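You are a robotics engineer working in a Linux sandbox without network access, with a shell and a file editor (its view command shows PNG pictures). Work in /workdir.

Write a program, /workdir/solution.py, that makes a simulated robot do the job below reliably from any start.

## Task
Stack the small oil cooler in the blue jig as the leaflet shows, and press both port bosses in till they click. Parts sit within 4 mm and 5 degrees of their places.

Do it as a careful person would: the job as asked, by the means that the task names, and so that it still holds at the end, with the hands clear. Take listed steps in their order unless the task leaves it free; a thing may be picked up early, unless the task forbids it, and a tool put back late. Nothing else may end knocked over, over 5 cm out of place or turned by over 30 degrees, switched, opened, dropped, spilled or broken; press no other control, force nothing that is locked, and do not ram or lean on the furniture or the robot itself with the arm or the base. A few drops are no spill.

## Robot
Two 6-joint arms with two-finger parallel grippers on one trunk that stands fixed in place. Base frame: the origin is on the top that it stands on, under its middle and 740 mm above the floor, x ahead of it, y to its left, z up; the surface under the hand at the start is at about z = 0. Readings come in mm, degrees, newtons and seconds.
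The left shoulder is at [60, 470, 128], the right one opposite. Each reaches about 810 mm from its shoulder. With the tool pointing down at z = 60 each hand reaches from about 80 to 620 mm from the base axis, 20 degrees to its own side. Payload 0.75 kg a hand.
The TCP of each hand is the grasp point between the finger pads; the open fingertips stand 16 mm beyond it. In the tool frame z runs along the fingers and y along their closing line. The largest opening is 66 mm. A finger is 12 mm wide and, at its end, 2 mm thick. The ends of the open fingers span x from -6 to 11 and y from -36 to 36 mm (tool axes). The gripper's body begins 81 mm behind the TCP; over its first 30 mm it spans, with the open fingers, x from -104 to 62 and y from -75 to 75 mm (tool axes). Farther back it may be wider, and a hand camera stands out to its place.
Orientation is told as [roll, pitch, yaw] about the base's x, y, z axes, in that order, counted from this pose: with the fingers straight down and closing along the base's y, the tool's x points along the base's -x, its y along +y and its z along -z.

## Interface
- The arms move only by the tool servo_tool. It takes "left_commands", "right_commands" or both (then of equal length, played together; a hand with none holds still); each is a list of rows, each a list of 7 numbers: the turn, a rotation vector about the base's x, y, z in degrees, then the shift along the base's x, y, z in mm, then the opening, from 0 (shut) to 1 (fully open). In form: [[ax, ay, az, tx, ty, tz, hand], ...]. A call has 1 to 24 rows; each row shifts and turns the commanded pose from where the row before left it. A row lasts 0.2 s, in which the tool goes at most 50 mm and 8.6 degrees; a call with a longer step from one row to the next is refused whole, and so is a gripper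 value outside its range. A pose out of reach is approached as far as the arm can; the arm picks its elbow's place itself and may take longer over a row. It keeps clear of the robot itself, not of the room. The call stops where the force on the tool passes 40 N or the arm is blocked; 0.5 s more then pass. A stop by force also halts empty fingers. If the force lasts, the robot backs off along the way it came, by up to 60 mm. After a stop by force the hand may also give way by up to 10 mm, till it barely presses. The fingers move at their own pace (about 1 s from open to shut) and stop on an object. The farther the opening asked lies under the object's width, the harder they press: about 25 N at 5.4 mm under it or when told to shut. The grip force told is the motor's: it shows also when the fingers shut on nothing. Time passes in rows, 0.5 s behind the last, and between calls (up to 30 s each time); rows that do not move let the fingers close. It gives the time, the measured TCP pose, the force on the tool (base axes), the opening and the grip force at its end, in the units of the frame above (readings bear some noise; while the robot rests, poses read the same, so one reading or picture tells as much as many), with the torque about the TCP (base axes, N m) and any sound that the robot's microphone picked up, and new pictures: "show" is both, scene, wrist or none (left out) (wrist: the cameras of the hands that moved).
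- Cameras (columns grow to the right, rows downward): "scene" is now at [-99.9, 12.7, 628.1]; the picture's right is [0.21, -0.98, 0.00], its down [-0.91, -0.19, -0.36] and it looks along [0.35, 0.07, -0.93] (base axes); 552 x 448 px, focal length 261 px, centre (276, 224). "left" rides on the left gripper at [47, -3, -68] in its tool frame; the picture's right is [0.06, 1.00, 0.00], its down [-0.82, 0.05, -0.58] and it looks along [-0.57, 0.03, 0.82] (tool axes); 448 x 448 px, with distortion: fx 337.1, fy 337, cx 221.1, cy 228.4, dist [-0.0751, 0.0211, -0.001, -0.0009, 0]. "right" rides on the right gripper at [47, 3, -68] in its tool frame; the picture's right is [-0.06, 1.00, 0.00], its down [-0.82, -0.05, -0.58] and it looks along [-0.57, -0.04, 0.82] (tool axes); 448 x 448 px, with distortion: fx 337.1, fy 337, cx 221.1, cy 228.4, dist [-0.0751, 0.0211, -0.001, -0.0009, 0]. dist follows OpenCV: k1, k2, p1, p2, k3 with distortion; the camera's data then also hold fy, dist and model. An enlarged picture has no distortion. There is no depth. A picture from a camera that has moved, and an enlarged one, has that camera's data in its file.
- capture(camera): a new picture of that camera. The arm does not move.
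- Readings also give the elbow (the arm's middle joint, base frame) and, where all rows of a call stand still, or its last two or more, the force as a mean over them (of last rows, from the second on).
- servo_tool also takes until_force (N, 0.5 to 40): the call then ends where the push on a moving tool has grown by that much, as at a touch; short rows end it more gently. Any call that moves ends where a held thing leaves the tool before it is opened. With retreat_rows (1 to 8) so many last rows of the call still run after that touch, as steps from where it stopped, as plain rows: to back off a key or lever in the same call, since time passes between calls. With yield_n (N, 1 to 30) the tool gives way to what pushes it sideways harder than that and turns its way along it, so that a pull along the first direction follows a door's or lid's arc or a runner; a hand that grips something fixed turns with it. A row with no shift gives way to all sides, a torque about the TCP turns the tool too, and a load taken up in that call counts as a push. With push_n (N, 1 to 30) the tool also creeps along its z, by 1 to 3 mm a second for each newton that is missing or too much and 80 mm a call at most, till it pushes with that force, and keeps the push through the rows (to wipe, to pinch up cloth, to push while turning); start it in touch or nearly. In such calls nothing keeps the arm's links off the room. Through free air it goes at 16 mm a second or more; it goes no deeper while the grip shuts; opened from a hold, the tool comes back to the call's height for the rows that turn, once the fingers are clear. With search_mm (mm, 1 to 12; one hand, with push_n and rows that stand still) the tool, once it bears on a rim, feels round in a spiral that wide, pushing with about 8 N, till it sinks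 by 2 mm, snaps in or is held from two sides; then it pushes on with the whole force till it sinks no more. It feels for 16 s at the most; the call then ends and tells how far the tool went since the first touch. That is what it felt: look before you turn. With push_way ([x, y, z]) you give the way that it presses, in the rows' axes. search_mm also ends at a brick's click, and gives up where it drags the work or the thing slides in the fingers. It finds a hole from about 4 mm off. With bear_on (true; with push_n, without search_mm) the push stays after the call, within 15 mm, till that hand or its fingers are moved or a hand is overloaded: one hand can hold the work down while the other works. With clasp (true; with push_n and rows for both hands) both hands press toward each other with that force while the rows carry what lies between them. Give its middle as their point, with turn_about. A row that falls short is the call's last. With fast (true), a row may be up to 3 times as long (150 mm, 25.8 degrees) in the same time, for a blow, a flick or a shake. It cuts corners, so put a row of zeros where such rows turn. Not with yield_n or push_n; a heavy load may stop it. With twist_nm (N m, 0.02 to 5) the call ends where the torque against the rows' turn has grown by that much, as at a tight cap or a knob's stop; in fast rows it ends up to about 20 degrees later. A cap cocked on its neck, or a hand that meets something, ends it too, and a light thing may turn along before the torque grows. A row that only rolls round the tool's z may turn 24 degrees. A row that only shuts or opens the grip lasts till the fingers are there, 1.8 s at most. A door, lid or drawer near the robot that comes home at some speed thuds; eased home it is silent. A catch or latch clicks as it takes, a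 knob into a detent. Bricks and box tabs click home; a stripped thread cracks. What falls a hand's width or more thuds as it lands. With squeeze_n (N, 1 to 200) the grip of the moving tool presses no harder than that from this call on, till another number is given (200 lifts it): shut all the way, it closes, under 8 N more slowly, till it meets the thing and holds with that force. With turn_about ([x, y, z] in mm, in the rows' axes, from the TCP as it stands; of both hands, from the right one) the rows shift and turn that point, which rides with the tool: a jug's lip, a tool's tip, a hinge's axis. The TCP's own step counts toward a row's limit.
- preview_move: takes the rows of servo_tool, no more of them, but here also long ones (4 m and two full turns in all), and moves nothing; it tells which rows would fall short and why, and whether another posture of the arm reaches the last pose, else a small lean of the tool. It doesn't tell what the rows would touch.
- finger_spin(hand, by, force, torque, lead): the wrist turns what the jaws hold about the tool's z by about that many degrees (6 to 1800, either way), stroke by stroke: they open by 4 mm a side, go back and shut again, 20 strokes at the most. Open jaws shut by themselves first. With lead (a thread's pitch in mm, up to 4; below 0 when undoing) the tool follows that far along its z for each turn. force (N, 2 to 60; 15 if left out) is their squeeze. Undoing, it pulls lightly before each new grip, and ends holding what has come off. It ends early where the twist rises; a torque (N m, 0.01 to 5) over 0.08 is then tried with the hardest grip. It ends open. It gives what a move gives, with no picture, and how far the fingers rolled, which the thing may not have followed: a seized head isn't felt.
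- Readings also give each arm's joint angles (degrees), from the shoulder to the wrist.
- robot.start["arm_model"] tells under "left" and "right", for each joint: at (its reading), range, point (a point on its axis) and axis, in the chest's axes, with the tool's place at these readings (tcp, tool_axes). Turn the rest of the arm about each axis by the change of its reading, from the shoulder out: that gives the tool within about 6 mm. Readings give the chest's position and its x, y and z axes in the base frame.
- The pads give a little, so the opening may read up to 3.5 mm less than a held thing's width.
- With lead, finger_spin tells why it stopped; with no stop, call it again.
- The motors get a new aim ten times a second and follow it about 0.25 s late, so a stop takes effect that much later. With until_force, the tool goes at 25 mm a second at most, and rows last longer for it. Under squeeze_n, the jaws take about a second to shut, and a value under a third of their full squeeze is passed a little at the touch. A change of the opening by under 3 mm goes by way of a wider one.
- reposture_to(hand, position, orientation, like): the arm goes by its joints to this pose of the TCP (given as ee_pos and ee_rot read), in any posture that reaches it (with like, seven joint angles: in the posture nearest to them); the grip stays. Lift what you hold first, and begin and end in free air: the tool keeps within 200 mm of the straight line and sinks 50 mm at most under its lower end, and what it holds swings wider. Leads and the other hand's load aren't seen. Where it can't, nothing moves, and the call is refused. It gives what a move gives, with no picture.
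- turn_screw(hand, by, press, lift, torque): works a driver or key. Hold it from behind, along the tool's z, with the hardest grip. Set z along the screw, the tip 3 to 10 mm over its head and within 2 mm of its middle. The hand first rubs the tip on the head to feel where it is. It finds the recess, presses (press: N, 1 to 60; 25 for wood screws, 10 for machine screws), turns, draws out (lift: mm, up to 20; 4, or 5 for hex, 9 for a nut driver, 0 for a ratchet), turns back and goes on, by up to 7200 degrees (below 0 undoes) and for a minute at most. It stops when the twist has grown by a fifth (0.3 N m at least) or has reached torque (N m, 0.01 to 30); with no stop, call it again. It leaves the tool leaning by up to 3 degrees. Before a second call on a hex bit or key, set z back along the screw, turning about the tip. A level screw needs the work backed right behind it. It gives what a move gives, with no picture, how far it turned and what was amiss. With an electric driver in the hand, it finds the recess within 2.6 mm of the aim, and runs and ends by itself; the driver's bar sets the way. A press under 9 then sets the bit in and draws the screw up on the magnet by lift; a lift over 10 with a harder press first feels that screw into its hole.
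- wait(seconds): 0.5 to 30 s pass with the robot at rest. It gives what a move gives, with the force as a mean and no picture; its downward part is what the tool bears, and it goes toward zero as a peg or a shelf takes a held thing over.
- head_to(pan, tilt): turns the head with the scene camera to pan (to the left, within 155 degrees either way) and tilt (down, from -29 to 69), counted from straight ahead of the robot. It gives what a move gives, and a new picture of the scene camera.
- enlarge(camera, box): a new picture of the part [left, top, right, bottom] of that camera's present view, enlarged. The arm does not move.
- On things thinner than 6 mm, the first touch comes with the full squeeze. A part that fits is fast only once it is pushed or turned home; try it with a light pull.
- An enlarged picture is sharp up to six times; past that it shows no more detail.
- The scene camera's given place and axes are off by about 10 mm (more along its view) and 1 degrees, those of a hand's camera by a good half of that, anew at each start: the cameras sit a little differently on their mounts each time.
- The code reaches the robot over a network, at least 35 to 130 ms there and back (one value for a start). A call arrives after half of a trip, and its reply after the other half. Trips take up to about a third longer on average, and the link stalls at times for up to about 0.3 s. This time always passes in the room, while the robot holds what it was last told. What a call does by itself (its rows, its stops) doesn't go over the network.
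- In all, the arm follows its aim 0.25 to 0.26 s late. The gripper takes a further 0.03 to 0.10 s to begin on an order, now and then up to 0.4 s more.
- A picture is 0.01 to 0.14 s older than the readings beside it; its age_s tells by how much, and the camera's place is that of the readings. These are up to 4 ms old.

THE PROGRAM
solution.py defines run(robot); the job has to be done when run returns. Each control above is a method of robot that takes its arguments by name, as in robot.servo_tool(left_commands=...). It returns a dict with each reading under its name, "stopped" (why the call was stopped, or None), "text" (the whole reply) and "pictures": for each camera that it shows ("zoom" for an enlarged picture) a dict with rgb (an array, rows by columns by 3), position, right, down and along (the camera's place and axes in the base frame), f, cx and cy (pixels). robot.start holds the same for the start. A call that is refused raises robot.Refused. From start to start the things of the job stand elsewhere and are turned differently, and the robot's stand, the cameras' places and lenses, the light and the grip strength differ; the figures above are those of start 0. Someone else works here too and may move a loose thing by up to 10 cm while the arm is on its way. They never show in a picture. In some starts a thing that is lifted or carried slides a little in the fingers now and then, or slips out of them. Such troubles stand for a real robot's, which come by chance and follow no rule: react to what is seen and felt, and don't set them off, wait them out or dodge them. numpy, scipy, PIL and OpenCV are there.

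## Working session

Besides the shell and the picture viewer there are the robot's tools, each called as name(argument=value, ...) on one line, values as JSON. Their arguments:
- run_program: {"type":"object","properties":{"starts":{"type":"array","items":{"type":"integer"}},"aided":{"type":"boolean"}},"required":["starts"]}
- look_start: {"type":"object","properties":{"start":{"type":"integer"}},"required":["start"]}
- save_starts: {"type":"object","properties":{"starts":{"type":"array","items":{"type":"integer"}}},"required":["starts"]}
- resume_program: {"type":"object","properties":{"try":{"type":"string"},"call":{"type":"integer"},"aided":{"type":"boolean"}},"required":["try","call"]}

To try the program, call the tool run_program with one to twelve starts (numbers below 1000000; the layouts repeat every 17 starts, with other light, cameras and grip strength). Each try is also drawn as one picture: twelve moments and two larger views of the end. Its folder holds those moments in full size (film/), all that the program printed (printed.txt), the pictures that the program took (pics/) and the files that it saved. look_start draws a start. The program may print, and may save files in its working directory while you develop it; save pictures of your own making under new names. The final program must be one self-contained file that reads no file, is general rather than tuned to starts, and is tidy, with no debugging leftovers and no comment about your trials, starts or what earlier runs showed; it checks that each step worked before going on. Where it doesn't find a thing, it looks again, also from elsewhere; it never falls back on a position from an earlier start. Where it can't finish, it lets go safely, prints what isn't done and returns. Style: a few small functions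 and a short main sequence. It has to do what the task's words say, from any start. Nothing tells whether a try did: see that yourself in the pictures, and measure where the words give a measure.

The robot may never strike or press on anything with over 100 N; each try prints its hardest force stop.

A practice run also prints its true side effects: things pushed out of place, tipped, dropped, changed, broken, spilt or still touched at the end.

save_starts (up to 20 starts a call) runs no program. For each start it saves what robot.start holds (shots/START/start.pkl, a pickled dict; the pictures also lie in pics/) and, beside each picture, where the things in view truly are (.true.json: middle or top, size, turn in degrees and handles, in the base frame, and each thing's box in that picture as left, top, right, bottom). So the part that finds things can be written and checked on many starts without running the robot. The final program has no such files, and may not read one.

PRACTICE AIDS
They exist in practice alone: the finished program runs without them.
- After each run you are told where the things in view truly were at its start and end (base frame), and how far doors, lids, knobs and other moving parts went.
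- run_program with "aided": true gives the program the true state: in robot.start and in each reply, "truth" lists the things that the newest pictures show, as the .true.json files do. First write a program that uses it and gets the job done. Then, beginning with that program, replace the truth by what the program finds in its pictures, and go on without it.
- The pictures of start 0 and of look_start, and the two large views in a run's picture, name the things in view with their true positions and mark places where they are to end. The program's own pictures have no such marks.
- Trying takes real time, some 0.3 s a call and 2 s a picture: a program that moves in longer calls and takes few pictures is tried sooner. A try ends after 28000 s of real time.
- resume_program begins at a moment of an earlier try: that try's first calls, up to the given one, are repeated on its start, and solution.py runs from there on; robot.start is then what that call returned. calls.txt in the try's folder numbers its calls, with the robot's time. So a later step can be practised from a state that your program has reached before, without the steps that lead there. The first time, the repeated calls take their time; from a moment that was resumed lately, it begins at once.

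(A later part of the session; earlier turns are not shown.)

View /workdir/runs/003_start1/film.png

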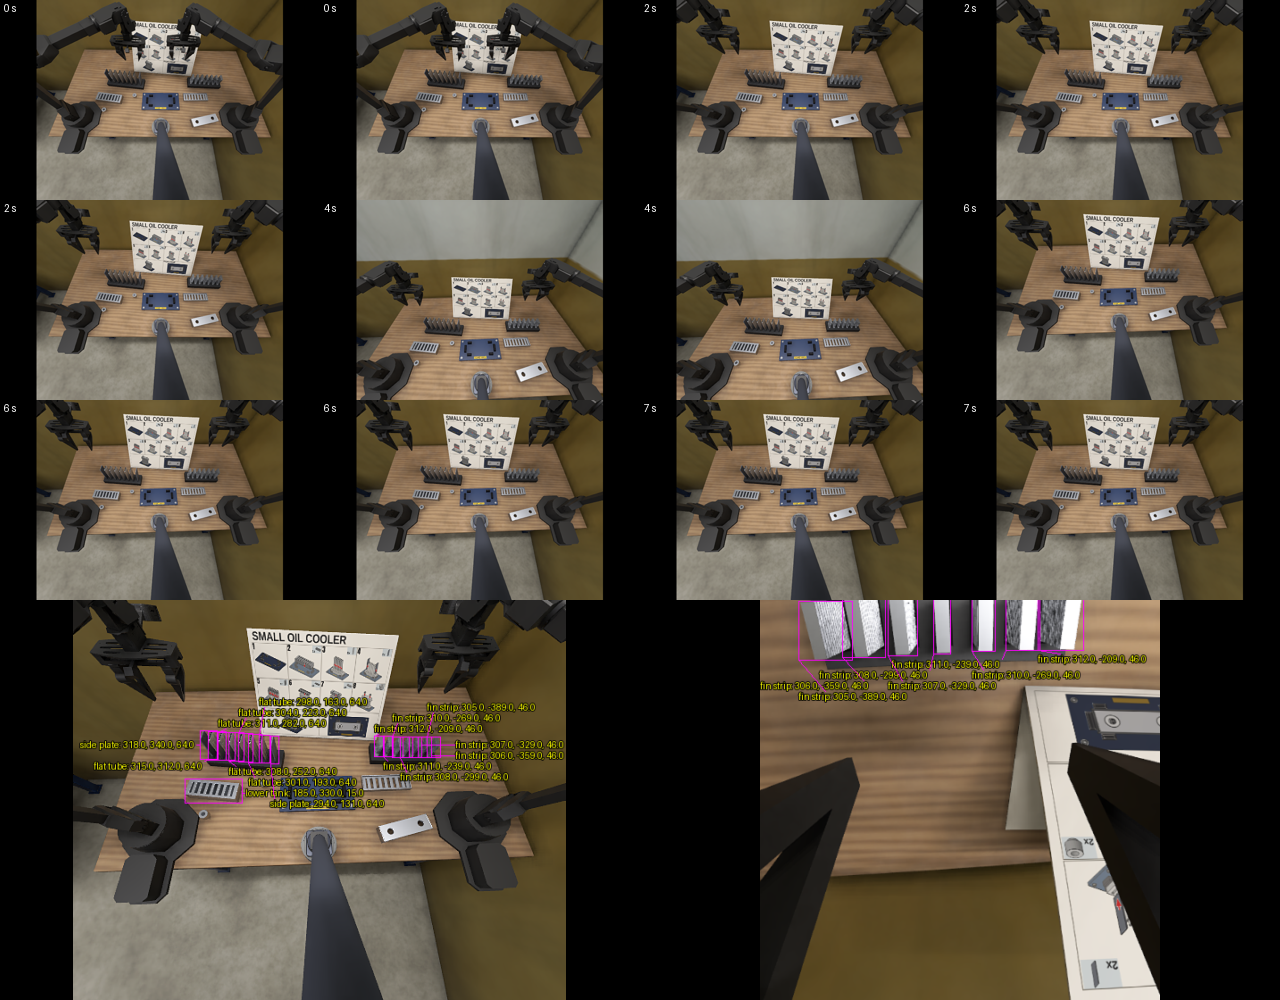

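```bash
cd /workdir; cat > mont.py <<'EOF'
import sys,cv2,numpy as np,os
def mont(files,out,cols=3,scale=1.0,label=True):
    ims=[]
    for f in files:
        im=cv2.imread(f) if isinstance(f,str) else f
        im=cv2.resize(im,None,fx=scale,fy=scale,interpolation=cv2.INTER_CUBIC if scale>1 else cv2.INTER_AREA)
        if label and isinstance(f,str): cv2.putText(im,os.path.basename(f)[:-4],(4,16),0,0.5,(0,255,255),1)
        ims.append(im)
    h=max(i.shape[0] for i in ims); w=max(i.shape[1] for i in ims)
    ims=[cv2.copyMakeBorder(i,0,h-i.shape[0],0,w-i.shape[1],0) for i in ims]
    while len(ims)%cols: ims.append(ims[0]*0)
    cv2.imwrite(out,np.vstack([np.hstack(ims[i:i+cols]) for i in range(0,len(ims),cols)]))
if __name__=='__main__':
    mont(sys.argv[4:],sys.argv[1],int(sys.argv[2]),float(sys.argv[3]))
EOF
P=runs/003_start1/pics; python3 mont.py tmp/a.png 3 1 $P/00[3-7]_zoom.png; python3 mont.py tmp/b.png 3 1 $P/009_zoom.png $P/01*_zoom.png
```

```text
(no output)
```

View /workdir/tmp/a.png

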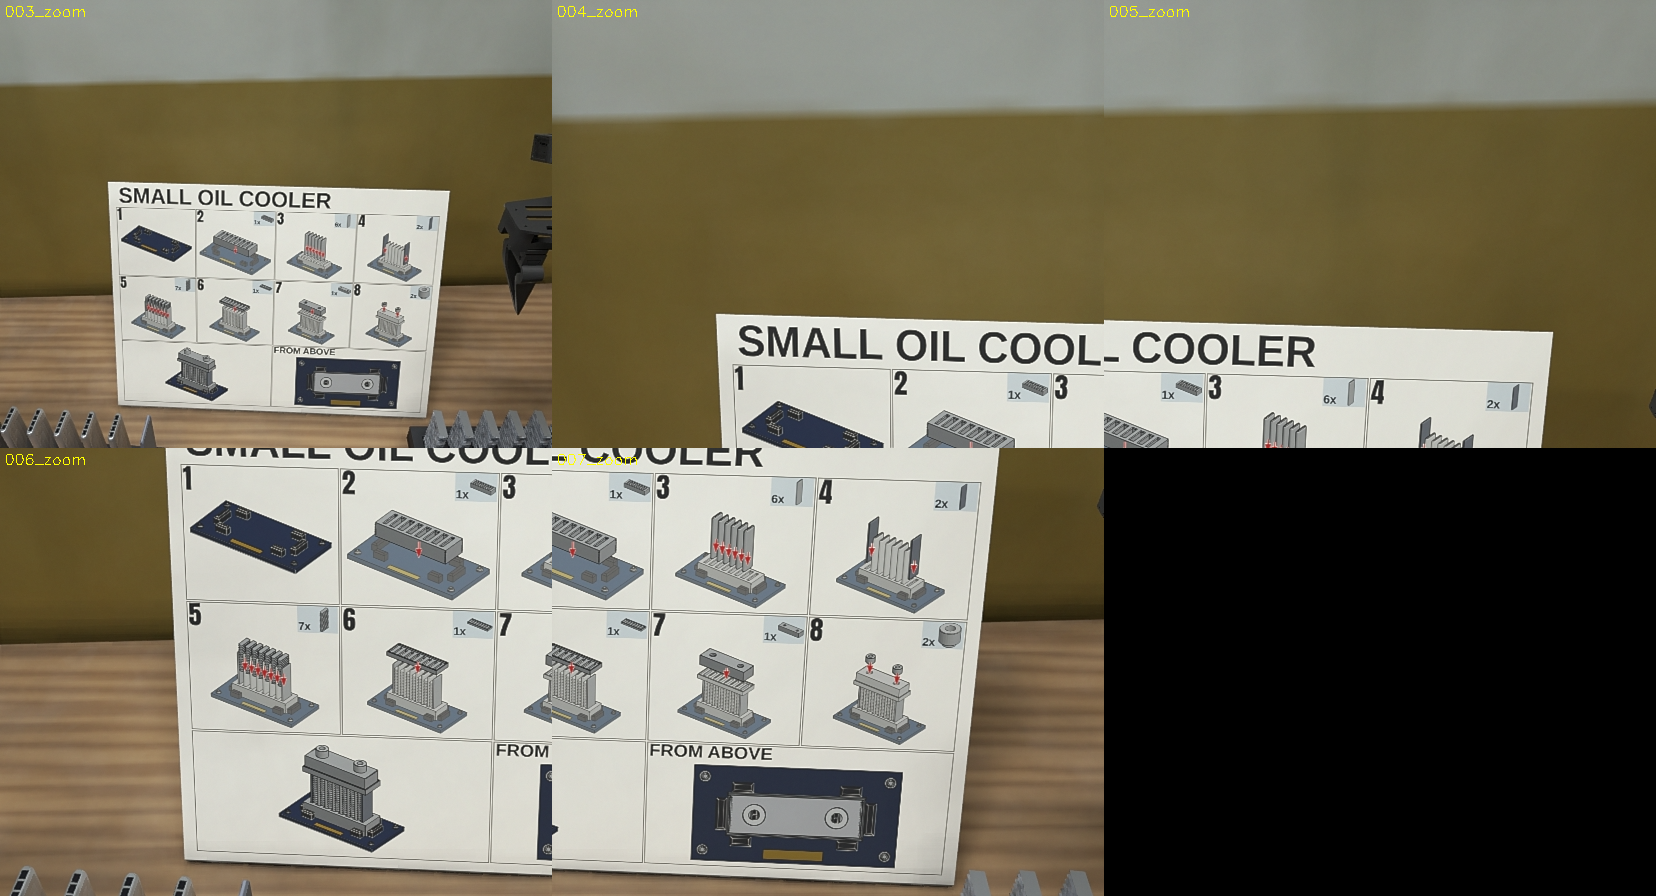

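View /workdir/tmp/b.png

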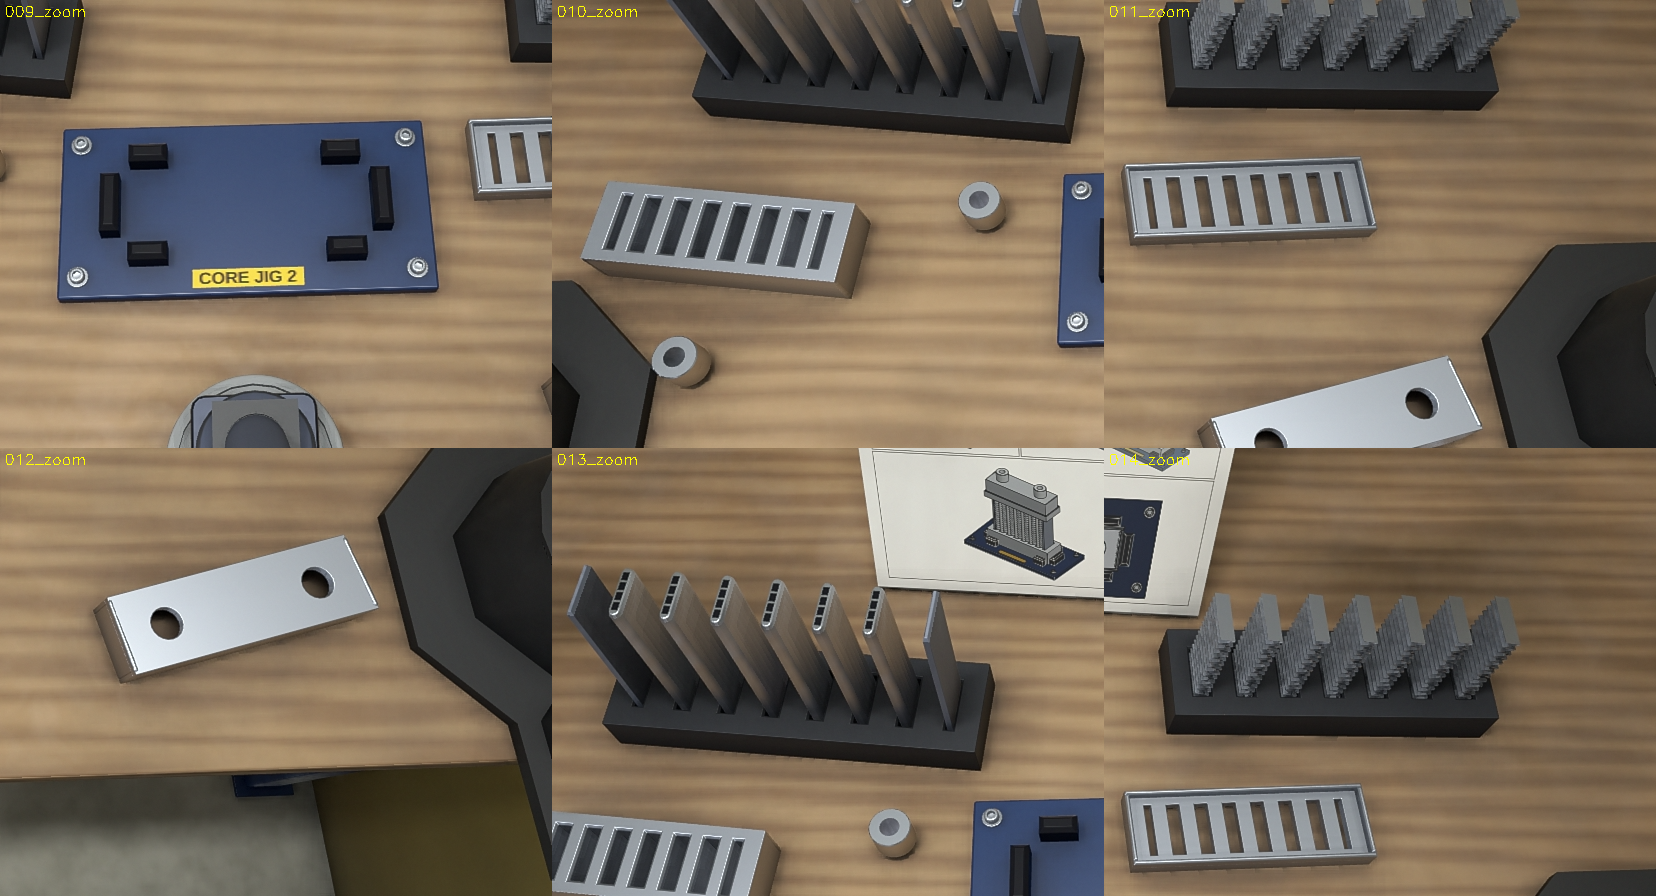

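```bash
cd /workdir; cat > explib.py <<'EOF'
import numpy as np, json, pickle, time
from scipy.spatial.transform import Rotation as Rot
R0=np.diag([-1.,1,-1])
def rpy(r,p,y): return Rot.from_euler('xyz',[r,p,y],degrees=True).as_matrix()@R0
class Log:
    def __init__(s,robot):
        s.robot=robot; s.log=[('start',{},s.strip(robot.start))]; s.last=robot.start; s.Refused=robot.Refused; s.start=robot.start
    def strip(s,r):
        r=dict(r)
        if 'pictures' in r: r['pictures']={c:{k:v for k,v in p.items() if k!='rgb'} for c,p in r['pictures'].items()}
        return r
    def __getattr__(s,name):
        def f(**kw):
            t=time.time()
            r=getattr(s.robot,name)(**kw)
            q=s.strip(r); q['real']=time.time()-t
            s.log.append((name,kw,q))
            if 'left_ee_pos' in r: s.last=r
            return r
        return f
    def save(s): pickle.dump(s.log,open('log.pkl','wb'))
class Arm:
    def __init__(s,rb,side):
        s.rb=rb; s.side=side; s.p,s.R=s.read(); s.g=1
    def read(s):
        r=s.rb.last
        return np.array(r[s.side+'_ee_pos']), rpy(*r[s.side+'_ee_rot'])
    def go(s,p=None,R=None,g=None,step=30,hold=1,**kw):
        p=s.p if p is None else np.array(p,float); R=s.R if R is None else R; g=s.g if g is None else g
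        d=p-s.p; w=Rot.from_matrix(R@s.R.T).as_rotvec(degrees=True)
        n=int(max(1,np.ceil(np.linalg.norm(d)/step),np.ceil(np.linalg.norm(w)/8)))
        rows=[[*map(float,w/n),*map(float,d/n),g]]*n+[[0,0,0,0,0,0,g]]*hold
        for i in range(0,len(rows),24):
            r=s.rb.servo_tool(**{s.side+'_commands':rows[i:i+24]},**kw)
            if r['stopped']: print('STOP',r['stopped']); break
        s.p,s.R,s.g=p,R,g
        return r
    def show(s,tag=''):
        p,R=s.read(); r=s.rb.last
        print(tag,s.side,'cmd',s.p.round(1),'err',(p-s.p).round(1),Rot.from_matrix(R@s.R.T).as_rotvec(degrees=True).round(1),'F',r[s.side+'_wrist_force'],'q',r[s.side+'_joint angles'],'gap',r[s.side+'_finger_gap'])
EOF
cat > solution.py <<'EOF'
import sys; sys.path.insert(0,'/workdir')
import os,time
print(os.getcwd(), os.listdir('.'))
from explib import *
def run(robot):
    rb=Log(robot)
    L=Arm(rb,'left'); R=Arm(rb,'right')
    t0=time.time()
    R.go([340,-350,260],rpy(0,0,0)); R.show()
    L.go([200,0,200],rpy(0,0,0)); L.show()
    L.go([200,0,150]); L.show()
    for i in range(2): L.go(); L.show('zero')
    rb.capture(camera='left')
    for ax in range(3):
        for sg,n in ((1,6),(-1,12),(1,6)):
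            for i in range(n):
                L.go(L.p+np.eye(3)[ax]*sg); L.show(f'ax{ax} {sg}')
                if i%3==2: rb.capture(camera='left')
    print('real',time.time()-t0)
    rb.save()
EOF
```

```text
(no output)
```

run_program(starts=[1], aided=true)

```text
start 1: the program ran to its end; ended at 86 s after 102 calls; force stops 0; side effects: none; picture: runs/004_start1/film.png
truly, at the start (base frame, mm): lower tank middle [185.0, 330.0, 15.0], turned 83.0 degrees; flat tube middle [315.0, 312.0, 64.0], turned -97.0 degrees; flat tube middle [311.0, 282.0, 64.0], turned -97.0 degrees; flat tube middle [308.0, 252.0, 64.0], turned -97.0 degrees; flat tube middle [304.0, 223.0, 64.0], turned -97.0 degrees; flat tube middle [301.0, 193.0, 64.0], turned -97.0 degrees; flat tube middle [298.0, 163.0, 64.0], turned -97.0 degrees; side plate middle [318.0, 340.0, 64.0], turned -97.0 degrees; side plate middle [294.0, 131.0, 64.0], turned -97.0 degrees; fin strip middle [312.0, -209.0, 46.0], turned -92.0 degrees; fin strip middle [311.0, -239.0, 46.0], turned -92.0 degrees; fin strip middle [310.0, -269.0, 46.0], turned -92.0 degrees; fin strip middle [308.0, -299.0, 46.0], turned -92.0 degrees; fin strip middle [307.0, -329.0, 46.0], turned -92.0 degrees; fin strip middle [306.0, -359.0, 46.0], turned -92.0 degrees; fin strip middle [305.0, -389.0, 46.0], turned -92.0 degrees
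truly, at the end (base frame, mm): lower tank middle [185.0, 330.0, 15.0], turned 83.0 degrees; flat tube middle [315.0, 312.0, 64.0], turned -97.0 degrees; flat tube middle [311.0, 282.0, 64.0], turned -97.0 degrees; flat tube middle [308.0, 252.0, 64.0], turned -97.0 degrees; flat tube middle [304.0, 223.0, 64.0], turned -97.0 degrees; flat tube middle [301.0, 193.0, 64.0], turned -97.0 degrees; flat tube middle [298.0, 163.0, 64.0], turned -97.0 degrees; side plate middle [318.0, 340.0, 64.0], turned -97.0 degrees; side plate middle [294.0, 131.0, 64.0], turned -97.0 degrees; fin strip middle [312.0, -209.0, 46.0], turned -92.0 degrees; fin strip middle [311.0, -239.0, 46.0], turned -92.0 degrees; fin strip middle [310.0, -269.0, 46.0], turned -92.0 degrees; fin strip middle [308.0, -299.0, 46.0], turned -92.0 degrees; fin strip middle [307.0, -329.0, 46.0], turned -92.0 degrees; fin strip middle [306.0, -359.0, 46.0], turned -92.0 degrees; fin strip middle [305.0, -389.0, 46.0], turned -92.0 degrees
, 28.1, 0.0, 65.4, -0.3, 87.4, 73.6] gap 65.8
ax2 -1 left cmd [200.   0. 154.] err [-1.   0.3 -7.3] [ 1.  -0.1  0. ] F [-0.9, 1.2, -1.3] q [73.6, 28.1, 0.0, 65.4, -0.3, 87.4, 73.6] gap 65.8
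ax2 -1 left cmd [200.   0. 153.] err [-0.7 -0.6 -6.1] [ 0.8 -0.1  0. ] F [0.4, -0.7, 0.0] q [73.6, 28.1, 0.0, 65.4, -0.3, 87.3, 73.6] gap 65.8
ax2 -1 left cmd [200.   0. 152.] err [-0.4 -1.1 -5.2] [ 0.6 -0.2  0. ] F [1.8, -6.0, 1.5] q [73.6, 28.1, 0.0, 65.4, -0.3, 87.1, 73.6] gap 65.8
ax2 -1 left cmd [200.   0. 151.] err [-0.4 -0.9 -5.5] [ 0.6 -0.2  0. ] F [1.3, -5.9, 2.3] q [73.6, 28.1, 0.0, 65.7, -0.3, 86.8, 73.6] gap 65.8
ax2 -1 left cmd [200.   0. 150.] err [-0.4 -0.9 -4.6] [ 0.6 -0.2  0. ] F [1.2, -6.3, 1.3] q [73.6, 28.1, 0.0, 65.7, -0.3, 86.7, 73.6] gap 65.8
ax2 -1 left cmd [200.   0. 149.] err [-0.5 -1.  -4.8] [ 0.5 -0.2  0. ] F [1.6, -4.1, 2.1] q [73.6, 28.0, 0.0, 66.0, -0.3, 86.5, 73.6] gap 65.8
ax2 -1 left cmd [200.   0. 148.] err [-0.4 -0.9 -5. ] [ 0.6 -0.2  0. ] F [1.1, -5.7, 1.4] q [73.6, 28.0, 0.0, 66.2, -0.3, 86.3, 73.6] gap 65.8
ax2 -1 left cmd [200.   0. 147.] err [-0.5 -0.6 -4.7] [ 0.6 -0.2  0. ] F [1.6, -5.7, 2.4] q [73.6, 28.0, 0.0, 66.4, -0.3, 86.1, 73.6] gap 65.8
ax2 -1 left cmd [200.   0. 146.] err [-0.6 -0.2 -5. ] [ 0.6 -0.2  0. ] F [2.0, -5.0, 2.3] q [73.6, 28.0, 0.0, 66.6, -0.3, 85.9, 73.6] gap 65.8
ax2 -1 left cmd [200.   0. 145.] err [-0.6  0.5 -5.5] [ 0.7 -0.1  0. ] F [1.6, -6.0, 1.7] q [73.6, 28.0, 0.0, 66.9, -0.3, 85.7, 73.6] gap 65.8
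ax2 -1 left cmd [200.   0. 144.] err [-0.6  0.6 -4.6] [ 0.7 -0.1  0. ] F [2.0, -5.7, 1.9] q [73.6, 28.0, 0.0, 67.0, -0.3, 85.7, 73.6] gap 65.8
ax2 1 left cmd [200.   0. 145.] err [-0.6  0.6 -5.6] [ 0.7 -0.1  0. ] F [1.2, 0.8, -0.2] q [73.6, 28.0, 0.0, 67.0, -0.3, 85.7, 73.6] gap 65.8
ax2 1 left cmd [200.   0. 146.] err [-0.6  0.6 -6.5] [ 0.7 -0.1  0. ] F [1.0, -3.0, 0.4] q [73.6, 28.0, 0.0, 67.0, -0.3, 85.7, 73.6] gap 65.8
ax2 1 left cmd [200.   0. 147.] err [-0.6  0.6 -7.5] [ 0.7 -0.1  0. ] F [-0.2, -0.3, -0.8] q [73.6, 28.0, 0.0, 67.0, -0.3, 85.7, 73.6] gap 65.8
ax2 1 left cmd [200.   0. 148.] err [-0.9  1.4 -8.3] [ 1.  -0.1  0. ] F [-0.9, 3.6, -2.4] q [73.6, 27.9, 0.0, 67.0, -0.3, 86.0, 73.6] gap 65.8
ax2 1 left cmd [200.   0. 149.] err [-0.9  1.4 -8.9] [ 1.  -0.1  0. ] F [-0.7, 0.2, -1.7] q [73.6, 27.9, 0.0, 66.9, -0.3, 86.1, 73.6] gap 65.8
ax2 1 left cmd [200.   0. 150.] err [-1.2  1.3 -8.7] [ 1.  -0.1  0. ] F [-1.0, 4.1, -2.7] q [73.6, 27.9, 0.0, 66.7, -0.3, 86.3, 73.6] gap 65.8
real 89.62566447257996
```

```bash
cd /workdir; cat runs/004*/printed.txt; ls runs/004*
```

```text
/workdir/runs/004_start1 ['.link', 'solution.py', 'printed.txt']
 right cmd [ 340. -350.  260.] err [5.8 3.5 0.8] [ 0.3  0.6 -0.3] F [5.5, 3.6, 1.8] q [23.1, -8.6, 0.0, 93.4, 0.5, 95.7, 23.3] gap 66.1
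 left cmd [200.   0. 200.] err [0.2 2.4 1.1] [ 0.  -0.2  0. ] F [-0.8, 5.3, -1.4] q [73.4, 27.2, 0.0, 56.5, -0.2, 96.3, 73.3] gap 65.8
 left cmd [200.   0. 150.] err [ 1.6 -1.4  3.6] [-0.5 -0.4 -0. ] F [0.7, -0.9, 2.3] q [73.4, 27.3, 0.0, 65.4, -0.2, 86.7, 73.4] gap 65.8
zero left cmd [200.   0. 150.] err [ 1.3 -1.1  2.3] [-0.4 -0.4 -0. ] F [0.2, -1.9, 1.9] q [73.4, 27.3, 0.0, 65.6, -0.2, 86.6, 73.4] gap 65.8
zero left cmd [200.   0. 150.] err [ 1.2 -1.   2. ] [-0.4 -0.4 -0. ] F [-0.2, -1.5, 2.6] q [73.4, 27.3, 0.0, 65.6, -0.2, 86.6, 73.4] gap 65.8
ax0 1 left cmd [201.   0. 150.] err [ 0.2 -1.   1.9] [-0.4 -0.4 -0. ] F [1.5, 0.3, 2.2] q [73.4, 27.3, 0.0, 65.7, -0.2, 86.6, 73.4] gap 65.8
ax0 1 left cmd [202.   0. 150.] err [-0.9 -0.9  1.6] [-0.3 -0.4 -0. ] F [0.1, -0.4, 1.1] q [73.4, 27.3, 0.0, 65.7, -0.2, 86.6, 73.4] gap 65.8
ax0 1 left cmd [203.   0. 150.] err [-1.8 -0.8  1.4] [-0.3 -0.4 -0. ] F [-0.4, 0.1, 1.0] q [73.4, 27.3, 0.0, 65.7, -0.2, 86.6, 73.4] gap 65.8
ax0 1 left cmd [204.   0. 150.] err [-0.6  0.2  1.2] [-0.3 -0.4 -0. ] F [-0.3, -0.5, 0.8] q [73.1, 27.3, 0.0, 65.8, -0.2, 86.6, 73.1] gap 65.8
ax0 1 left cmd [205.   0. 150.] err [-1.4  0.4  1. ] [-0.2 -0.4 -0. ] F [-0.2, -0.3, 1.2] q [73.1, 27.3, 0.0, 65.8, -0.2, 86.6, 73.1] gap 65.8
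ax0 1 left cmd [206.   0. 150.] err [-0.8  0.7  0.9] [-0.2 -0.3 -0. ] F [-0.8, -0.7, 1.4] q [72.9, 27.4, 0.0, 65.8, -0.2, 86.6, 72.9] gap 65.8
ax0 -1 left cmd [205.   0. 150.] err [0.2 0.8 0.4] [-0.2 -0.3 -0. ] F [1.1, -2.8, 2.9] q [72.9, 27.4, 0.0, 65.9, -0.2, 86.5, 72.9] gap 65.8
ax0 -1 left cmd [204.   0. 150.] err [0.8 0.8 0.1] [-0.1 -0.3 -0. ] F [-0.3, 1.5, 0.5] q [72.9, 27.4, 0.0, 65.9, -0.2, 86.5, 72.9] gap 65.8
ax0 -1 left cmd [203.   0. 150.] err [ 1.1  0.7 -0.3] [-0.1 -0.3 -0. ] F [1.4, -2.2, 1.0] q [73.1, 27.4, 0.0, 66.0, -0.2, 86.5, 73.1] gap 65.8
ax0 -1 left cmd [202.   0. 150.] err [ 1.9  1.2 -1. ] [ 0.1 -0.3  0. ] F [1.0, -3.7, 2.0] q [73.1, 27.4, 0.0, 66.1, -0.2, 86.5, 73.1] gap 65.8
ax0 -1 left cmd [201.   0. 150.] err [ 0.6  0.4 -1.1] [ 0.1 -0.3  0. ] F [1.5, -2.3, 1.8] q [73.3, 27.4, 0.0, 66.1, -0.2, 86.5, 73.3] gap 65.8
ax0 -1 left cmd [200.   0. 150.] err [ 0.2  0.1 -1.2] [ 0.1 -0.3  0. ] F [-0.1, 0.2, 0.1] q [73.5, 27.4, 0.0, 66.1, -0.2, 86.5, 73.5] gap 65.8
ax0 -1 left cmd [199.   0. 150.] err [-0.1  0.1 -1.8] [ 0.2 -0.2  0. ] F [2.4, -4.5, 2.5] q [73.6, 27.4, 0.0, 66.2, -0.2, 86.5, 73.6] gap 65.8
ax0 -1 left cmd [198.   0. 150.] err [ 0.8  0.2 -1.9] [ 0.2 -0.2  0. ] F [1.8, -3.6, 1.9] q [73.6, 27.4, 0.0, 66.2, -0.2, 86.5, 73.6] gap 65.8
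ax0 -1 left cmd [197.   0. 150.] err [ 1.5  0.5 -2.8] [ 0.3 -0.2  0. ] F [1.8, -4.7, 1.9] q [73.7, 27.4, 0.0, 66.4, -0.3, 86.5, 73.6] gap 65.8
ax0 -1 left cmd [196.   0. 150.] err [ 1.1  0.3 -3.1] [ 0.4 -0.2  0. ] F [1.3, -3.8, 0.9] q [73.9, 27.4, 0.0, 66.4, -0.3, 86.4, 73.8] gap 65.8
ax0 -1 left cmd [195.   0. 150.] err [ 0.7  0.8 -4.6] [ 0.6 -0.2  0. ] F [0.8, -5.1, 2.3] q [74.0, 27.4, 0.0, 66.7, -0.3, 86.3, 73.9] gap 65.8
ax0 -1 left cmd [194.   0. 150.] err [ 0.6  0.3 -4.7] [ 0.6 -0.2  0. ] F [1.6, -3.5, 0.8] q [74.1, 27.4, 0.0, 66.8, -0.3, 86.3, 74.1] gap 65.8
ax0 1 left cmd [195.   0. 150.] err [-0.5  0.4 -4.7] [ 0.6 -0.2  0. ] F [0.5, -2.0, 0.8] q [74.1, 27.4, 0.0, 66.8, -0.3, 86.3, 74.1] gap 65.8
ax0 1 left cmd [196.   0. 150.] err [-1.5  0.4 -4.7] [ 0.6 -0.2  0. ] F [0.7, 0.1, -0.2] q [74.1, 27.4, 0.0, 66.8, -0.3, 86.3, 74.1] gap 65.8
ax0 1 left cmd [197.   0. 150.] err [-1.2  1.1 -4.5] [ 0.6 -0.2  0. ] F [-0.6, 0.0, 0.2] q [74.0, 27.4, 0.0, 66.8, -0.3, 86.3, 74.0] gap 65.8
ax0 1 left cmd [198.   0. 150.] err [-1.6  1.1 -4.5] [ 0.5 -0.2  0. ] F [-1.3, 3.9, -1.7] q [73.9, 27.4, 0.0, 66.8, -0.3, 86.3, 73.9] gap 65.8
ax0 1 left cmd [199.   0. 150.] err [-1.7  1.4 -4.5] [ 0.5 -0.2  0. ] F [-2.4, 4.4, -2.0] q [73.8, 27.4, 0.0, 66.8, -0.3, 86.3, 73.8] gap 65.8
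ax0 1 left cmd [200.   0. 150.] err [-2.6  1.3 -4.3] [ 0.5 -0.2  0. ] F [-1.3, 4.3, -1.2] q [73.8, 27.4, 0.0, 66.7, -0.3, 86.3, 73.8] gap 65.8
ax1 1 left cmd [200.   1. 150.] err [-1.5  0.1 -3.8] [ 0.4 -0.2  0. ] F [-0.5, 1.4, -1.6] q [73.7, 27.4, 0.0, 66.7, -0.3, 86.3, 73.6] gap 65.8
ax1 1 left cmd [200.   2. 150.] err [-1.2 -0.9 -3.7] [ 0.4 -0.2  0. ] F [0.9, -3.2, 0.0] q [73.6, 27.4, 0.0, 66.7, -0.3, 86.3, 73.6] gap 65.8
ax1 1 left cmd [200.   3. 150.] err [-1.6 -0.5 -5.5] [ 0.7 -0.1  0. ] F [1.2, -6.2, 2.6] q [73.6, 27.4, 0.0, 67.0, -0.3, 86.3, 73.6] gap 65.8
ax1 1 left cmd [200.   4. 150.] err [-1.5 -1.4 -5.7] [ 0.7 -0.1  0. ] F [1.2, -5.6, 1.3] q [73.6, 27.3, 0.0, 67.1, -0.3, 86.2, 73.6] gap 65.8
ax1 1 left cmd [200.   5. 150.] err [-1.3 -1.4 -7.2] [ 0.9 -0.1  0. ] F [2.0, -6.1, 2.3] q [73.6, 27.3, 0.0, 67.4, -0.3, 86.1, 73.5] gap 65.8
ax1 1 left cmd [200.   6. 150.] err [ -1.5  -0.6 -10.7] [1.2 0.  0. ] F [1.7, -8.4, 1.1] q [73.5, 27.3, 0.0, 68.1, -0.3, 85.7, 73.5] gap 65.8
ax1 -1 left cmd [200.   5. 150.] err [ -1.4   0.5 -10.7] [1.2 0.  0. ] F [1.2, -4.0, 0.0] q [73.5, 27.3, 0.0, 68.2, -0.3, 85.7, 73.5] gap 65.8
ax1 -1 left cmd [200.   4. 150.] err [ -1.    1.2 -10.2] [1.2 0.  0. ] F [-0.7, 1.8, -2.6] q [73.5, 27.3, 0.0, 68.1, -0.3, 85.8, 73.5] gap 65.8
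ax1 -1 left cmd [200.   3. 150.] err [-0.8  2.  -9.8] [1.1 0.  0. ] F [-0.8, 2.8, -3.5] q [73.5, 27.2, 0.0, 68.0, -0.3, 85.8, 73.5] gap 65.8
ax1 -1 left cmd [200.   2. 150.] err [-0.7  1.9 -7.8] [ 0.8 -0.1  0. ] F [-1.8, 3.8, -1.9] q [73.5, 27.2, 0.0, 67.7, -0.3, 85.9, 73.5] gap 65.8
ax1 -1 left cmd [200.   1. 150.] err [-0.4  2.2 -6.8] [ 0.7 -0.1  0. ] F [-1.7, 4.7, -2.5] q [73.5, 27.2, 0.0, 67.5, -0.3, 85.9, 73.5] gap 65.8
ax1 -1 left cmd [200.   0. 150.] err [-0.2  2.9 -4.8] [ 0.6 -0.2  0. ] F [-1.6, 4.9, -2.6] q [73.5, 27.2, 0.0, 67.1, -0.3, 86.2, 73.5] gap 65.8
ax1 -1 left cmd [200.  -1. 150.] err [-0.1  2.4 -1.7] [ 0.2 -0.3  0. ] F [-2.1, 6.3, -2.3] q [73.5, 27.2, 0.0, 66.5, -0.3, 86.4, 73.5] gap 65.8
ax1 -1 left cmd [200.  -2. 150.] err [0.2 2.4 0.3] [ 0.  -0.4  0. ] F [-1.2, 7.6, -1.9] q [73.5, 27.2, 0.0, 66.1, -0.3, 86.5, 73.5] gap 65.8
ax1 -1 left cmd [200.  -3. 150.] err [-0.2  1.4  2.2] [-0.2 -0.4 -0. ] F [-2.3, 7.6, -2.2] q [73.6, 27.5, 0.0, 65.4, -0.3, 86.8, 73.6] gap 65.8
ax1 -1 left cmd [200.  -4. 150.] err [-0.9  1.7  2.3] [-0.2 -0.4 -0. ] F [-1.9, 6.5, -2.3] q [73.7, 27.6, 0.0, 65.2, -0.3, 87.0, 73.7] gap 65.8
ax1 -1 left cmd [200.  -5. 150.] err [-0.6  2.   2.5] [-0.2 -0.4 -0. ] F [-2.4, 8.7, -1.9] q [73.7, 27.7, 0.0, 64.8, -0.3, 87.1, 73.7] gap 65.8
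ax1 -1 left cmd [200.  -6. 150.] err [-0.2  1.3  1.8] [-0.2 -0.4 -0. ] F [-2.7, 8.0, -2.8] q [73.7, 28.2, 0.0, 64.2, -0.3, 87.3, 73.7] gap 65.8
ax1 1 left cmd [200.  -5. 150.] err [-0.5  0.1  1.8] [-0.2 -0.4 -0. ] F [-0.7, 1.5, 1.1] q [73.8, 28.2, 0.0, 64.2, -0.3, 87.3, 73.7] gap 65.8
ax1 1 left cmd [200.  -4. 150.] err [-0.6 -0.9  1.7] [-0.2 -0.4 -0. ] F [0.7, -3.5, 1.8] q [73.8, 28.2, 0.0, 64.2, -0.3, 87.3, 73.7] gap 65.8
ax1 1 left cmd [200.  -3. 150.] err [-0.9 -1.  -0.5] [ 0.1 -0.3  0. ] F [0.7, -4.4, 0.9] q [73.8, 28.2, 0.0, 64.6, -0.3, 87.2, 73.7] gap 65.8
ax1 1 left cmd [200.  -2. 150.] err [-1.  -0.8 -2.5] [ 0.3 -0.2  0. ] F [0.8, -5.3, 2.0] q [73.8, 28.2, 0.0, 65.0, -0.3, 87.0, 73.7] gap 65.8
ax1 1 left cmd [200.  -1. 150.] err [-1.2 -1.2 -4.7] [ 0.6 -0.2  0. ] F [1.9, -5.8, 1.4] q [73.8, 28.2, 0.0, 65.4, -0.3, 86.8, 73.7] gap 65.8
ax1 1 left cmd [200.   0. 150.] err [-0.8 -1.2 -5.9] [ 0.7 -0.1  0. ] F [1.4, -5.5, 1.5] q [73.7, 28.2, 0.0, 65.7, -0.3, 86.8, 73.7] gap 65.8
ax2 1 left cmd [200.   0. 151.] err [-0.8 -1.1 -7. ] [ 0.7 -0.1  0. ] F [1.9, -3.1, 1.1] q [73.7, 28.2, 0.0, 65.7, -0.3, 86.7, 73.7] gap 65.8
ax2 1 left cmd [200.   0. 152.] err [-0.8 -1.1 -7.9] [ 0.7 -0.1  0. ] F [1.4, -2.2, -0.7] q [73.7, 28.2, 0.0, 65.7, -0.3, 86.7, 73.7] gap 65.8
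ax2 1 left cmd [200.   0. 153.] err [-1.  -0.7 -8.7] [ 0.8 -0.1  0. ] F [-0.1, -1.2, -1.6] q [73.7, 28.2, 0.0, 65.7, -0.3, 86.9, 73.7] gap 65.8
ax2 1 left cmd [200.   0. 154.] err [-0.9 -0.1 -8.6] [ 1.  -0.1  0. ] F [-1.1, 2.9, -1.9] q [73.7, 28.1, 0.0, 65.5, -0.3, 87.3, 73.6] gap 65.8
ax2 1 left cmd [200.   0. 155.] err [-0.9 -0.1 -9.2] [ 1.  -0.1  0. ] F [0.3, 1.0, -2.3] q [73.7, 28.1, 0.0, 65.5, -0.3, 87.3, 73.6] gap 65.8
ax2 1 left cmd [200.   0. 156.] err [-1.2  0.3 -9.8] [ 1.  -0.1  0. ] F [-0.3, 0.8, -1.9] q [73.6, 28.1, 0.0, 65.4, -0.3, 87.4, 73.6] gap 65.8
ax2 -1 left cmd [200.   0. 155.] err [-1.1  0.4 -8.5] [ 1.  -0.1  0. ] F [0.0, 0.1, -1.7] q [73.6, 28.1, 0.0, 65.4, -0.3, 87.4, 73.6] gap 65.8
ax2 -1 left cmd [200.   0. 154.] err [-1.   0.3 -7.3] [ 1.  -0.1  0. ] F [-0.9, 1.2, -1.3] q [73.6, 28.1, 0.0, 65.4, -0.3, 87.4, 73.6] gap 65.8
ax2 -1 left cmd [200.   0. 153.] err [-0.7 -0.6 -6.1] [ 0.8 -0.1  0. ] F [0.4, -0.7, 0.0] q [73.6, 28.1, 0.0, 65.4, -0.3, 87.3, 73.6] gap 65.8
ax2 -1 left cmd [200.   0. 152.] err [-0.4 -1.1 -5.2] [ 0.6 -0.2  0. ] F [1.8, -6.0, 1.5] q [73.6, 28.1, 0.0, 65.4, -0.3, 87.1, 73.6] gap 65.8
ax2 -1 left cmd [200.   0. 151.] err [-0.4 -0.9 -5.5] [ 0.6 -0.2  0. ] F [1.3, -5.9, 2.3] q [73.6, 28.1, 0.0, 65.7, -0.3, 86.8, 73.6] gap 65.8
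ax2 -1 left cmd [200.   0. 150.] err [-0.4 -0.9 -4.6] [ 0.6 -0.2  0. ] F [1.2, -6.3, 1.3] q [73.6, 28.1, 0.0, 65.7, -0.3, 86.7, 73.6] gap 65.8
ax2 -1 left cmd [200.   0. 149.] err [-0.5 -1.  -4.8] [ 0.5 -0.2  0. ] F [1.6, -4.1, 2.1] q [73.6, 28.0, 0.0, 66.0, -0.3, 86.5, 73.6] gap 65.8
ax2 -1 left cmd [200.   0. 148.] err [-0.4 -0.9 -5. ] [ 0.6 -0.2  0. ] F [1.1, -5.7, 1.4] q [73.6, 28.0, 0.0, 66.2, -0.3, 86.3, 73.6] gap 65.8
ax2 -1 left cmd [200.   0. 147.] err [-0.5 -0.6 -4.7] [ 0.6 -0.2  0. ] F [1.6, -5.7, 2.4] q [73.6, 28.0, 0.0, 66.4, -0.3, 86.1, 73.6] gap 65.8
ax2 -1 left cmd [200.   0. 146.] err [-0.6 -0.2 -5. ] [ 0.6 -0.2  0. ] F [2.0, -5.0, 2.3] q [73.6, 28.0, 0.0, 66.6, -0.3, 85.9, 73.6] gap 65.8
ax2 -1 left cmd [200.   0. 145.] err [-0.6  0.5 -5.5] [ 0.7 -0.1  0. ] F [1.6, -6.0, 1.7] q [73.6, 28.0, 0.0, 66.9, -0.3, 85.7, 73.6] gap 65.8
ax2 -1 left cmd [200.   0. 144.] err [-0.6  0.6 -4.6] [ 0.7 -0.1  0. ] F [2.0, -5.7, 1.9] q [73.6, 28.0, 0.0, 67.0, -0.3, 85.7, 73.6] gap 65.8
ax2 1 left cmd [200.   0. 145.] err [-0.6  0.6 -5.6] [ 0.7 -0.1  0. ] F [1.2, 0.8, -0.2] q [73.6, 28.0, 0.0, 67.0, -0.3, 85.7, 73.6] gap 65.8
ax2 1 left cmd [200.   0. 146.] err [-0.6  0.6 -6.5] [ 0.7 -0.1  0. ] F [1.0, -3.0, 0.4] q [73.6, 28.0, 0.0, 67.0, -0.3, 85.7, 73.6] gap 65.8
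ax2 1 left cmd [200.   0. 147.] err [-0.6  0.6 -7.5] [ 0.7 -0.1  0. ] F [-0.2, -0.3, -0.8] q [73.6, 28.0, 0.0, 67.0, -0.3, 85.7, 73.6] gap 65.8
ax2 1 left cmd [200.   0. 148.] err [-0.9  1.4 -8.3] [ 1.  -0.1  0. ] F [-0.9, 3.6, -2.4] q [73.6, 27.9, 0.0, 67.0, -0.3, 86.0, 73.6] gap 65.8
ax2 1 left cmd [200.   0. 149.] err [-0.9  1.4 -8.9] [ 1.  -0.1  0. ] F [-0.7, 0.2, -1.7] q [73.6, 27.9, 0.0, 66.9, -0.3, 86.1, 73.6] gap 65.8
ax2 1 left cmd [200.   0. 150.] err [-1.2  1.3 -8.7] [ 1.  -0.1  0. ] F [-1.0, 4.1, -2.7] q [73.6, 27.9, 0.0, 66.7, -0.3, 86.3, 73.6] gap 65.8
real 89.62566447257996
calls.txt
film
film.png
log.pkl
pics
printed.txt
solution.py
```

```bash
cd /workdir; cat > kin.py <<'EOF'
import numpy as np
from scipy.spatial.transform import Rotation as Rot
J=[0,1,3,4,5,6]
def rv(w): return Rot.from_rotvec(w).as_matrix()
def lg(R): return Rot.from_matrix(R).as_rotvec()
class Kin:
    def __init__(s,start,side):
        m=start['arm_model'][side]; c=np.array(start['chest position']); A=np.array(start['chest axes']).T
        s.q0=np.array(m['at'])[J]; s.pt=np.array(m['point'])[J]@A.T+c; s.ax=np.array(m['axis'])[J]@A.T
        s.ax/=np.linalg.norm(s.ax,axis=1)[:,None]
        s.p=A@np.array(m['tcp'])+c; s.R=Rot.from_matrix(A@np.array(m['tool_axes']).T).as_matrix()
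    def fk(s,q,jac=False):
        R=np.eye(3); t=np.zeros(3); ax=[];pt=[]
        for i in range(6):
            ax.append(R@s.ax[i]); pt.append(R@s.pt[i]+t)
            Ri=rv(s.ax[i]*np.radians(q[i]-s.q0[i]))
            t=t+R@(s.pt[i]-Ri@s.pt[i]); R=R@Ri
        p=R@s.p+t; Rt=R@s.R
        if not jac: return p,Rt
        ax=np.array(ax);pt=np.array(pt)
        return p,Rt,np.vstack([np.cross(ax,p-pt).T,ax.T])*np.pi/180
    def ik(s,p,R,q):
        q=np.array(q,float)
        for _ in range(30):
            a,B,Jm=s.fk(q,True); e=np.r_[p-a,lg(R@B.T)]
            d=np.linalg.solve(Jm,e); q+=d*min(1,20/max(abs(d).max(),1e-9))
            if abs(d).max()<1e-4: break
        return q
EOF
cat > tmp/an1.py <<'EOF'
import sys; sys.path.insert(0,'/workdir')
from kin import *; from explib import rpy
import pickle
np.set_printoptions(precision=2,suppress=True,linewidth=200)
log=pickle.load(open('runs/004_start1/log.pkl','rb'))
st=log[0][2]; K=Kin(st,'left')
p=np.array(st['left_ee_pos']);R=rpy(*st['left_ee_rot'])
Q=[];C=[]
for n,kw,r in log[1:]:
    if n!='servo_tool' or 'left_commands' not in kw: continue
    for row in kw['left_commands']:
        p=p+row[3:6]; R=rv(np.radians(row[:3]))@R
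    q=np.array(r['left_joint angles'])[J]
    a,B=K.fk(q)
    qr=K.ik(np.array(r['left_ee_pos']),rpy(*r['left_ee_rot']),q)
    qc=K.ik(p,R,q); Q.append(qr);C.append(qc)
    if len(Q)%15==1: print(a-r['left_ee_pos'],qr-q,r['real'])
Q=np.array(Q);C=np.array(C)
print([ (n,round(r['real'],2)) for n,k,r in log[1:14]])
import cv2
im=np.full((900,1200,3),255,np.uint8)
for j in range(6):
    m=C[:,j].mean()
    for A,c in((C,(255,0,0)),(Q,(0,0,255))):
        cv2.polylines(im,[np.int32(np.c_[np.arange(len(A))*15+20,75+150*j-(A[:,j]-m)*35])],False,c)
cv2.imwrite('tmp/a.png',im)
print((Q-C).min(0),(Q-C).max(0))
EOF
python3 tmp/an1.py; python3 -c "import matplotlib" ; pip list 2>/dev/null | head -30; which gcc
```

```text
[ 0.06 -0.01 -0.22] [-0.02 -0.03  0.01  0.06 -0.02 -0.  ] 2.1871960163116455
[-0.15  0.04  0.16] [ 0.01  0.05 -0.04 -0.07  0.03 -0.04] 0.5706300735473633
[ 0.38  0.14 -0.22] [ 0.03 -0.03 -0.    0.05 -0.01 -0.03] 0.6893208026885986
[ 0.25 -0.02  0.23] [ 0.02 -0.01  0.05  0.02 -0.03 -0.04] 0.7330887317657471
[ 0.29  0.48 -0.26] [ 0.04  0.05 -0.14  0.03  0.04 -0.02] 0.7768275737762451
[0.34 0.1  0.27] [ 0.05  0.05 -0.02 -0.03  0.03  0.01] 0.5122673511505127
[('servo_tool', 1.63), ('servo_tool', 2.19), ('servo_tool', 1.2), ('servo_tool', 1.09), ('servo_tool', 0.67), ('capture', 0.99), ('servo_tool', 0.8), ('servo_tool', 0.62), ('servo_tool', 0.77), ('capture', 1.26), ('servo_tool', 0.9), ('servo_tool', 0.54), ('servo_tool', 0.72)]
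[-0.12 -0.76 -0.51 -0.38 -0.6  -0.11] [ 0.38  1.13  1.19 -0.19  0.08  0.41]Traceback (most recent call last):
  File "<string>", line 1, in <module>
    import matplotlib
ModuleNotFoundError: No module named 'matplotlib'
which: no gcc in (/usr/local/sbin:/usr/local/bin:/usr/sbin:/usr/bin:/sbin:/bin)
```

View /workdir/tmp/a.png

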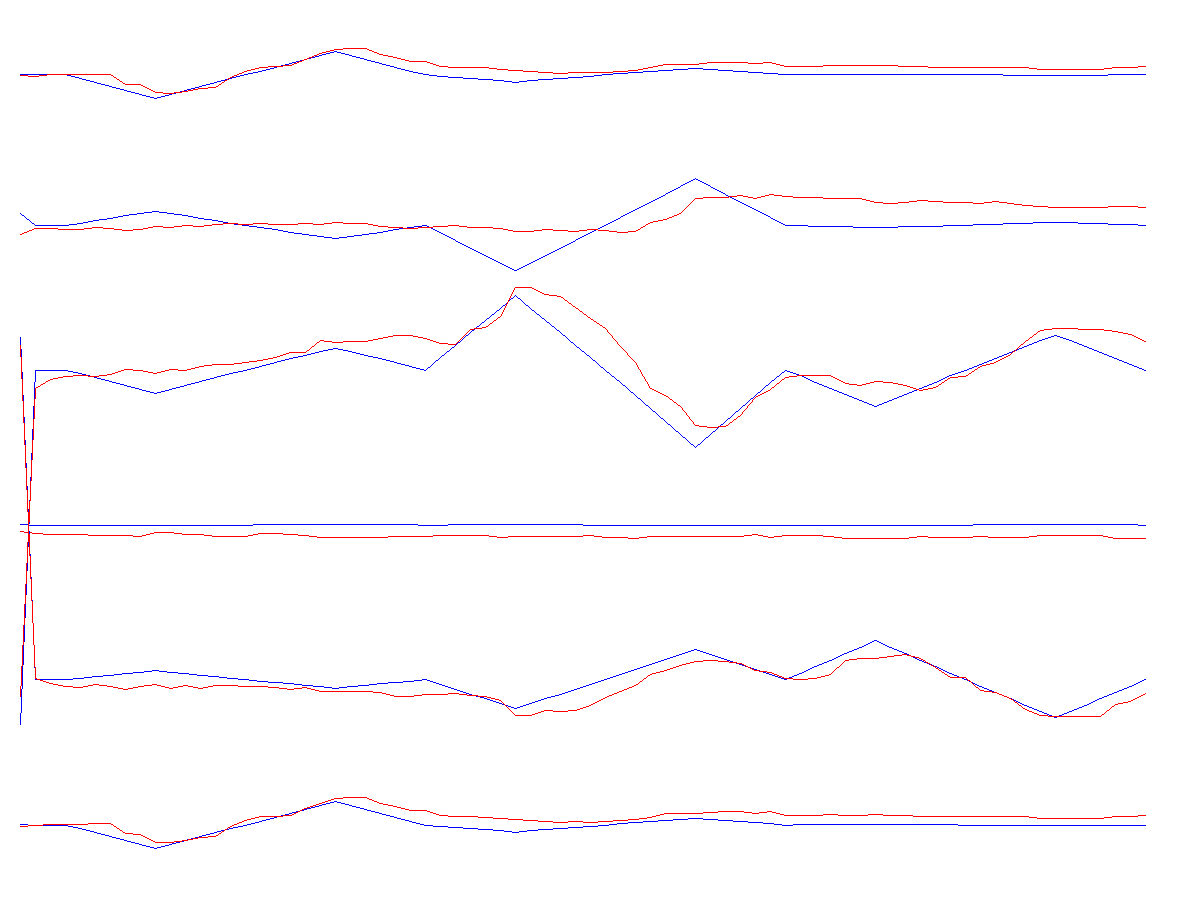

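```bash
cd /workdir; cat > solution.py <<'EOF'
import sys; sys.path.insert(0,'/workdir')
from explib import *
def run(robot):
    rb=Log(robot)
    L=Arm(rb,'left'); R=Arm(rb,'right')
    t0=time.time()
    R.go([340,-350,260],rpy(0,0,0))
    L.go([340,350,260],rpy(0,0,0))
    rb.head_to(pan=0,tilt=69)
    Z=lambda c,b: rb.enlarge(camera=c,box=b)
    Z('scene',[225,175,325,256])
    # jig
    L.go([180,0,130],rpy(0,0,0),show='wrist')
    L.go([180,0,140],rpy(0,20,0),show='wrist')
    L.go([170,0,140],rpy(0,0,90),show='wrist')
    # tank
    L.go([185,330,160],rpy(0,0,0))
    L.go([170,330,130],rpy(0,10,0),show='wrist')
    Z('left',[40,40,240,240]);Z('left',[200,40,400,240])
    L.go([185,310,110],rpy(0,0,90),show='wrist')
    Z('left',[120,0,320,200]);Z('left',[120,130,320,330])
    # rack
    L.go([200,300,200],rpy(0,0,0))
    L.go([270,237,190],rpy(0,0,-7),show='wrist')
    Z('left',[120,100,320,300])
    L.go([304,223,145],rpy(0,0,-7),show='wrist')
    Z('left',[120,100,320,300])
    L.go(g=0,hold=4,show='wrist')
    Z('left',[160,160,280,280])
    L.go([304,223,200],g=1)
    L.go([340,350,260],rpy(0,0,0))
    # header, cover, fins
    R.go([170,-225,120],rpy(0,10,0),show='wrist')
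    Z('right',[40,40,240,240]);Z('right',[200,40,400,240])
    R.go([185,-210,90],rpy(0,0,-90),show='wrist')
    Z('right',[120,0,320,200]);Z('right',[120,130,320,330])
    R.go([200,-260,160],rpy(0,0,0))
    R.go([270,-299,150],rpy(0,0,0),show='wrist')
    Z('right',[120,100,320,300])
    R.go([308,-299,115],rpy(0,0,0),show='wrist')
    Z('right',[120,100,320,300])
    R.go([200,-200,180])
    R.go([40,-200,130],rpy(0,0,-90),show='wrist')
    Z('right',[120,0,320,200]);Z('right',[120,130,320,330])
    # fingers from the scene camera
    R.go([200,-150,250],rpy(0,0,0))
    R.go([200,-30,330],rpy(0,0,0),show='scene')
    R.go(R=rpy(0,40,0),show='scene')
    Z('scene',[220,90,370,210])
    R.go(g=0,hold=4)
    Z('scene',[220,90,370,210])
    print('real',time.time()-t0, t0)
    rb.save()
EOF
```

```text
(no output)
```

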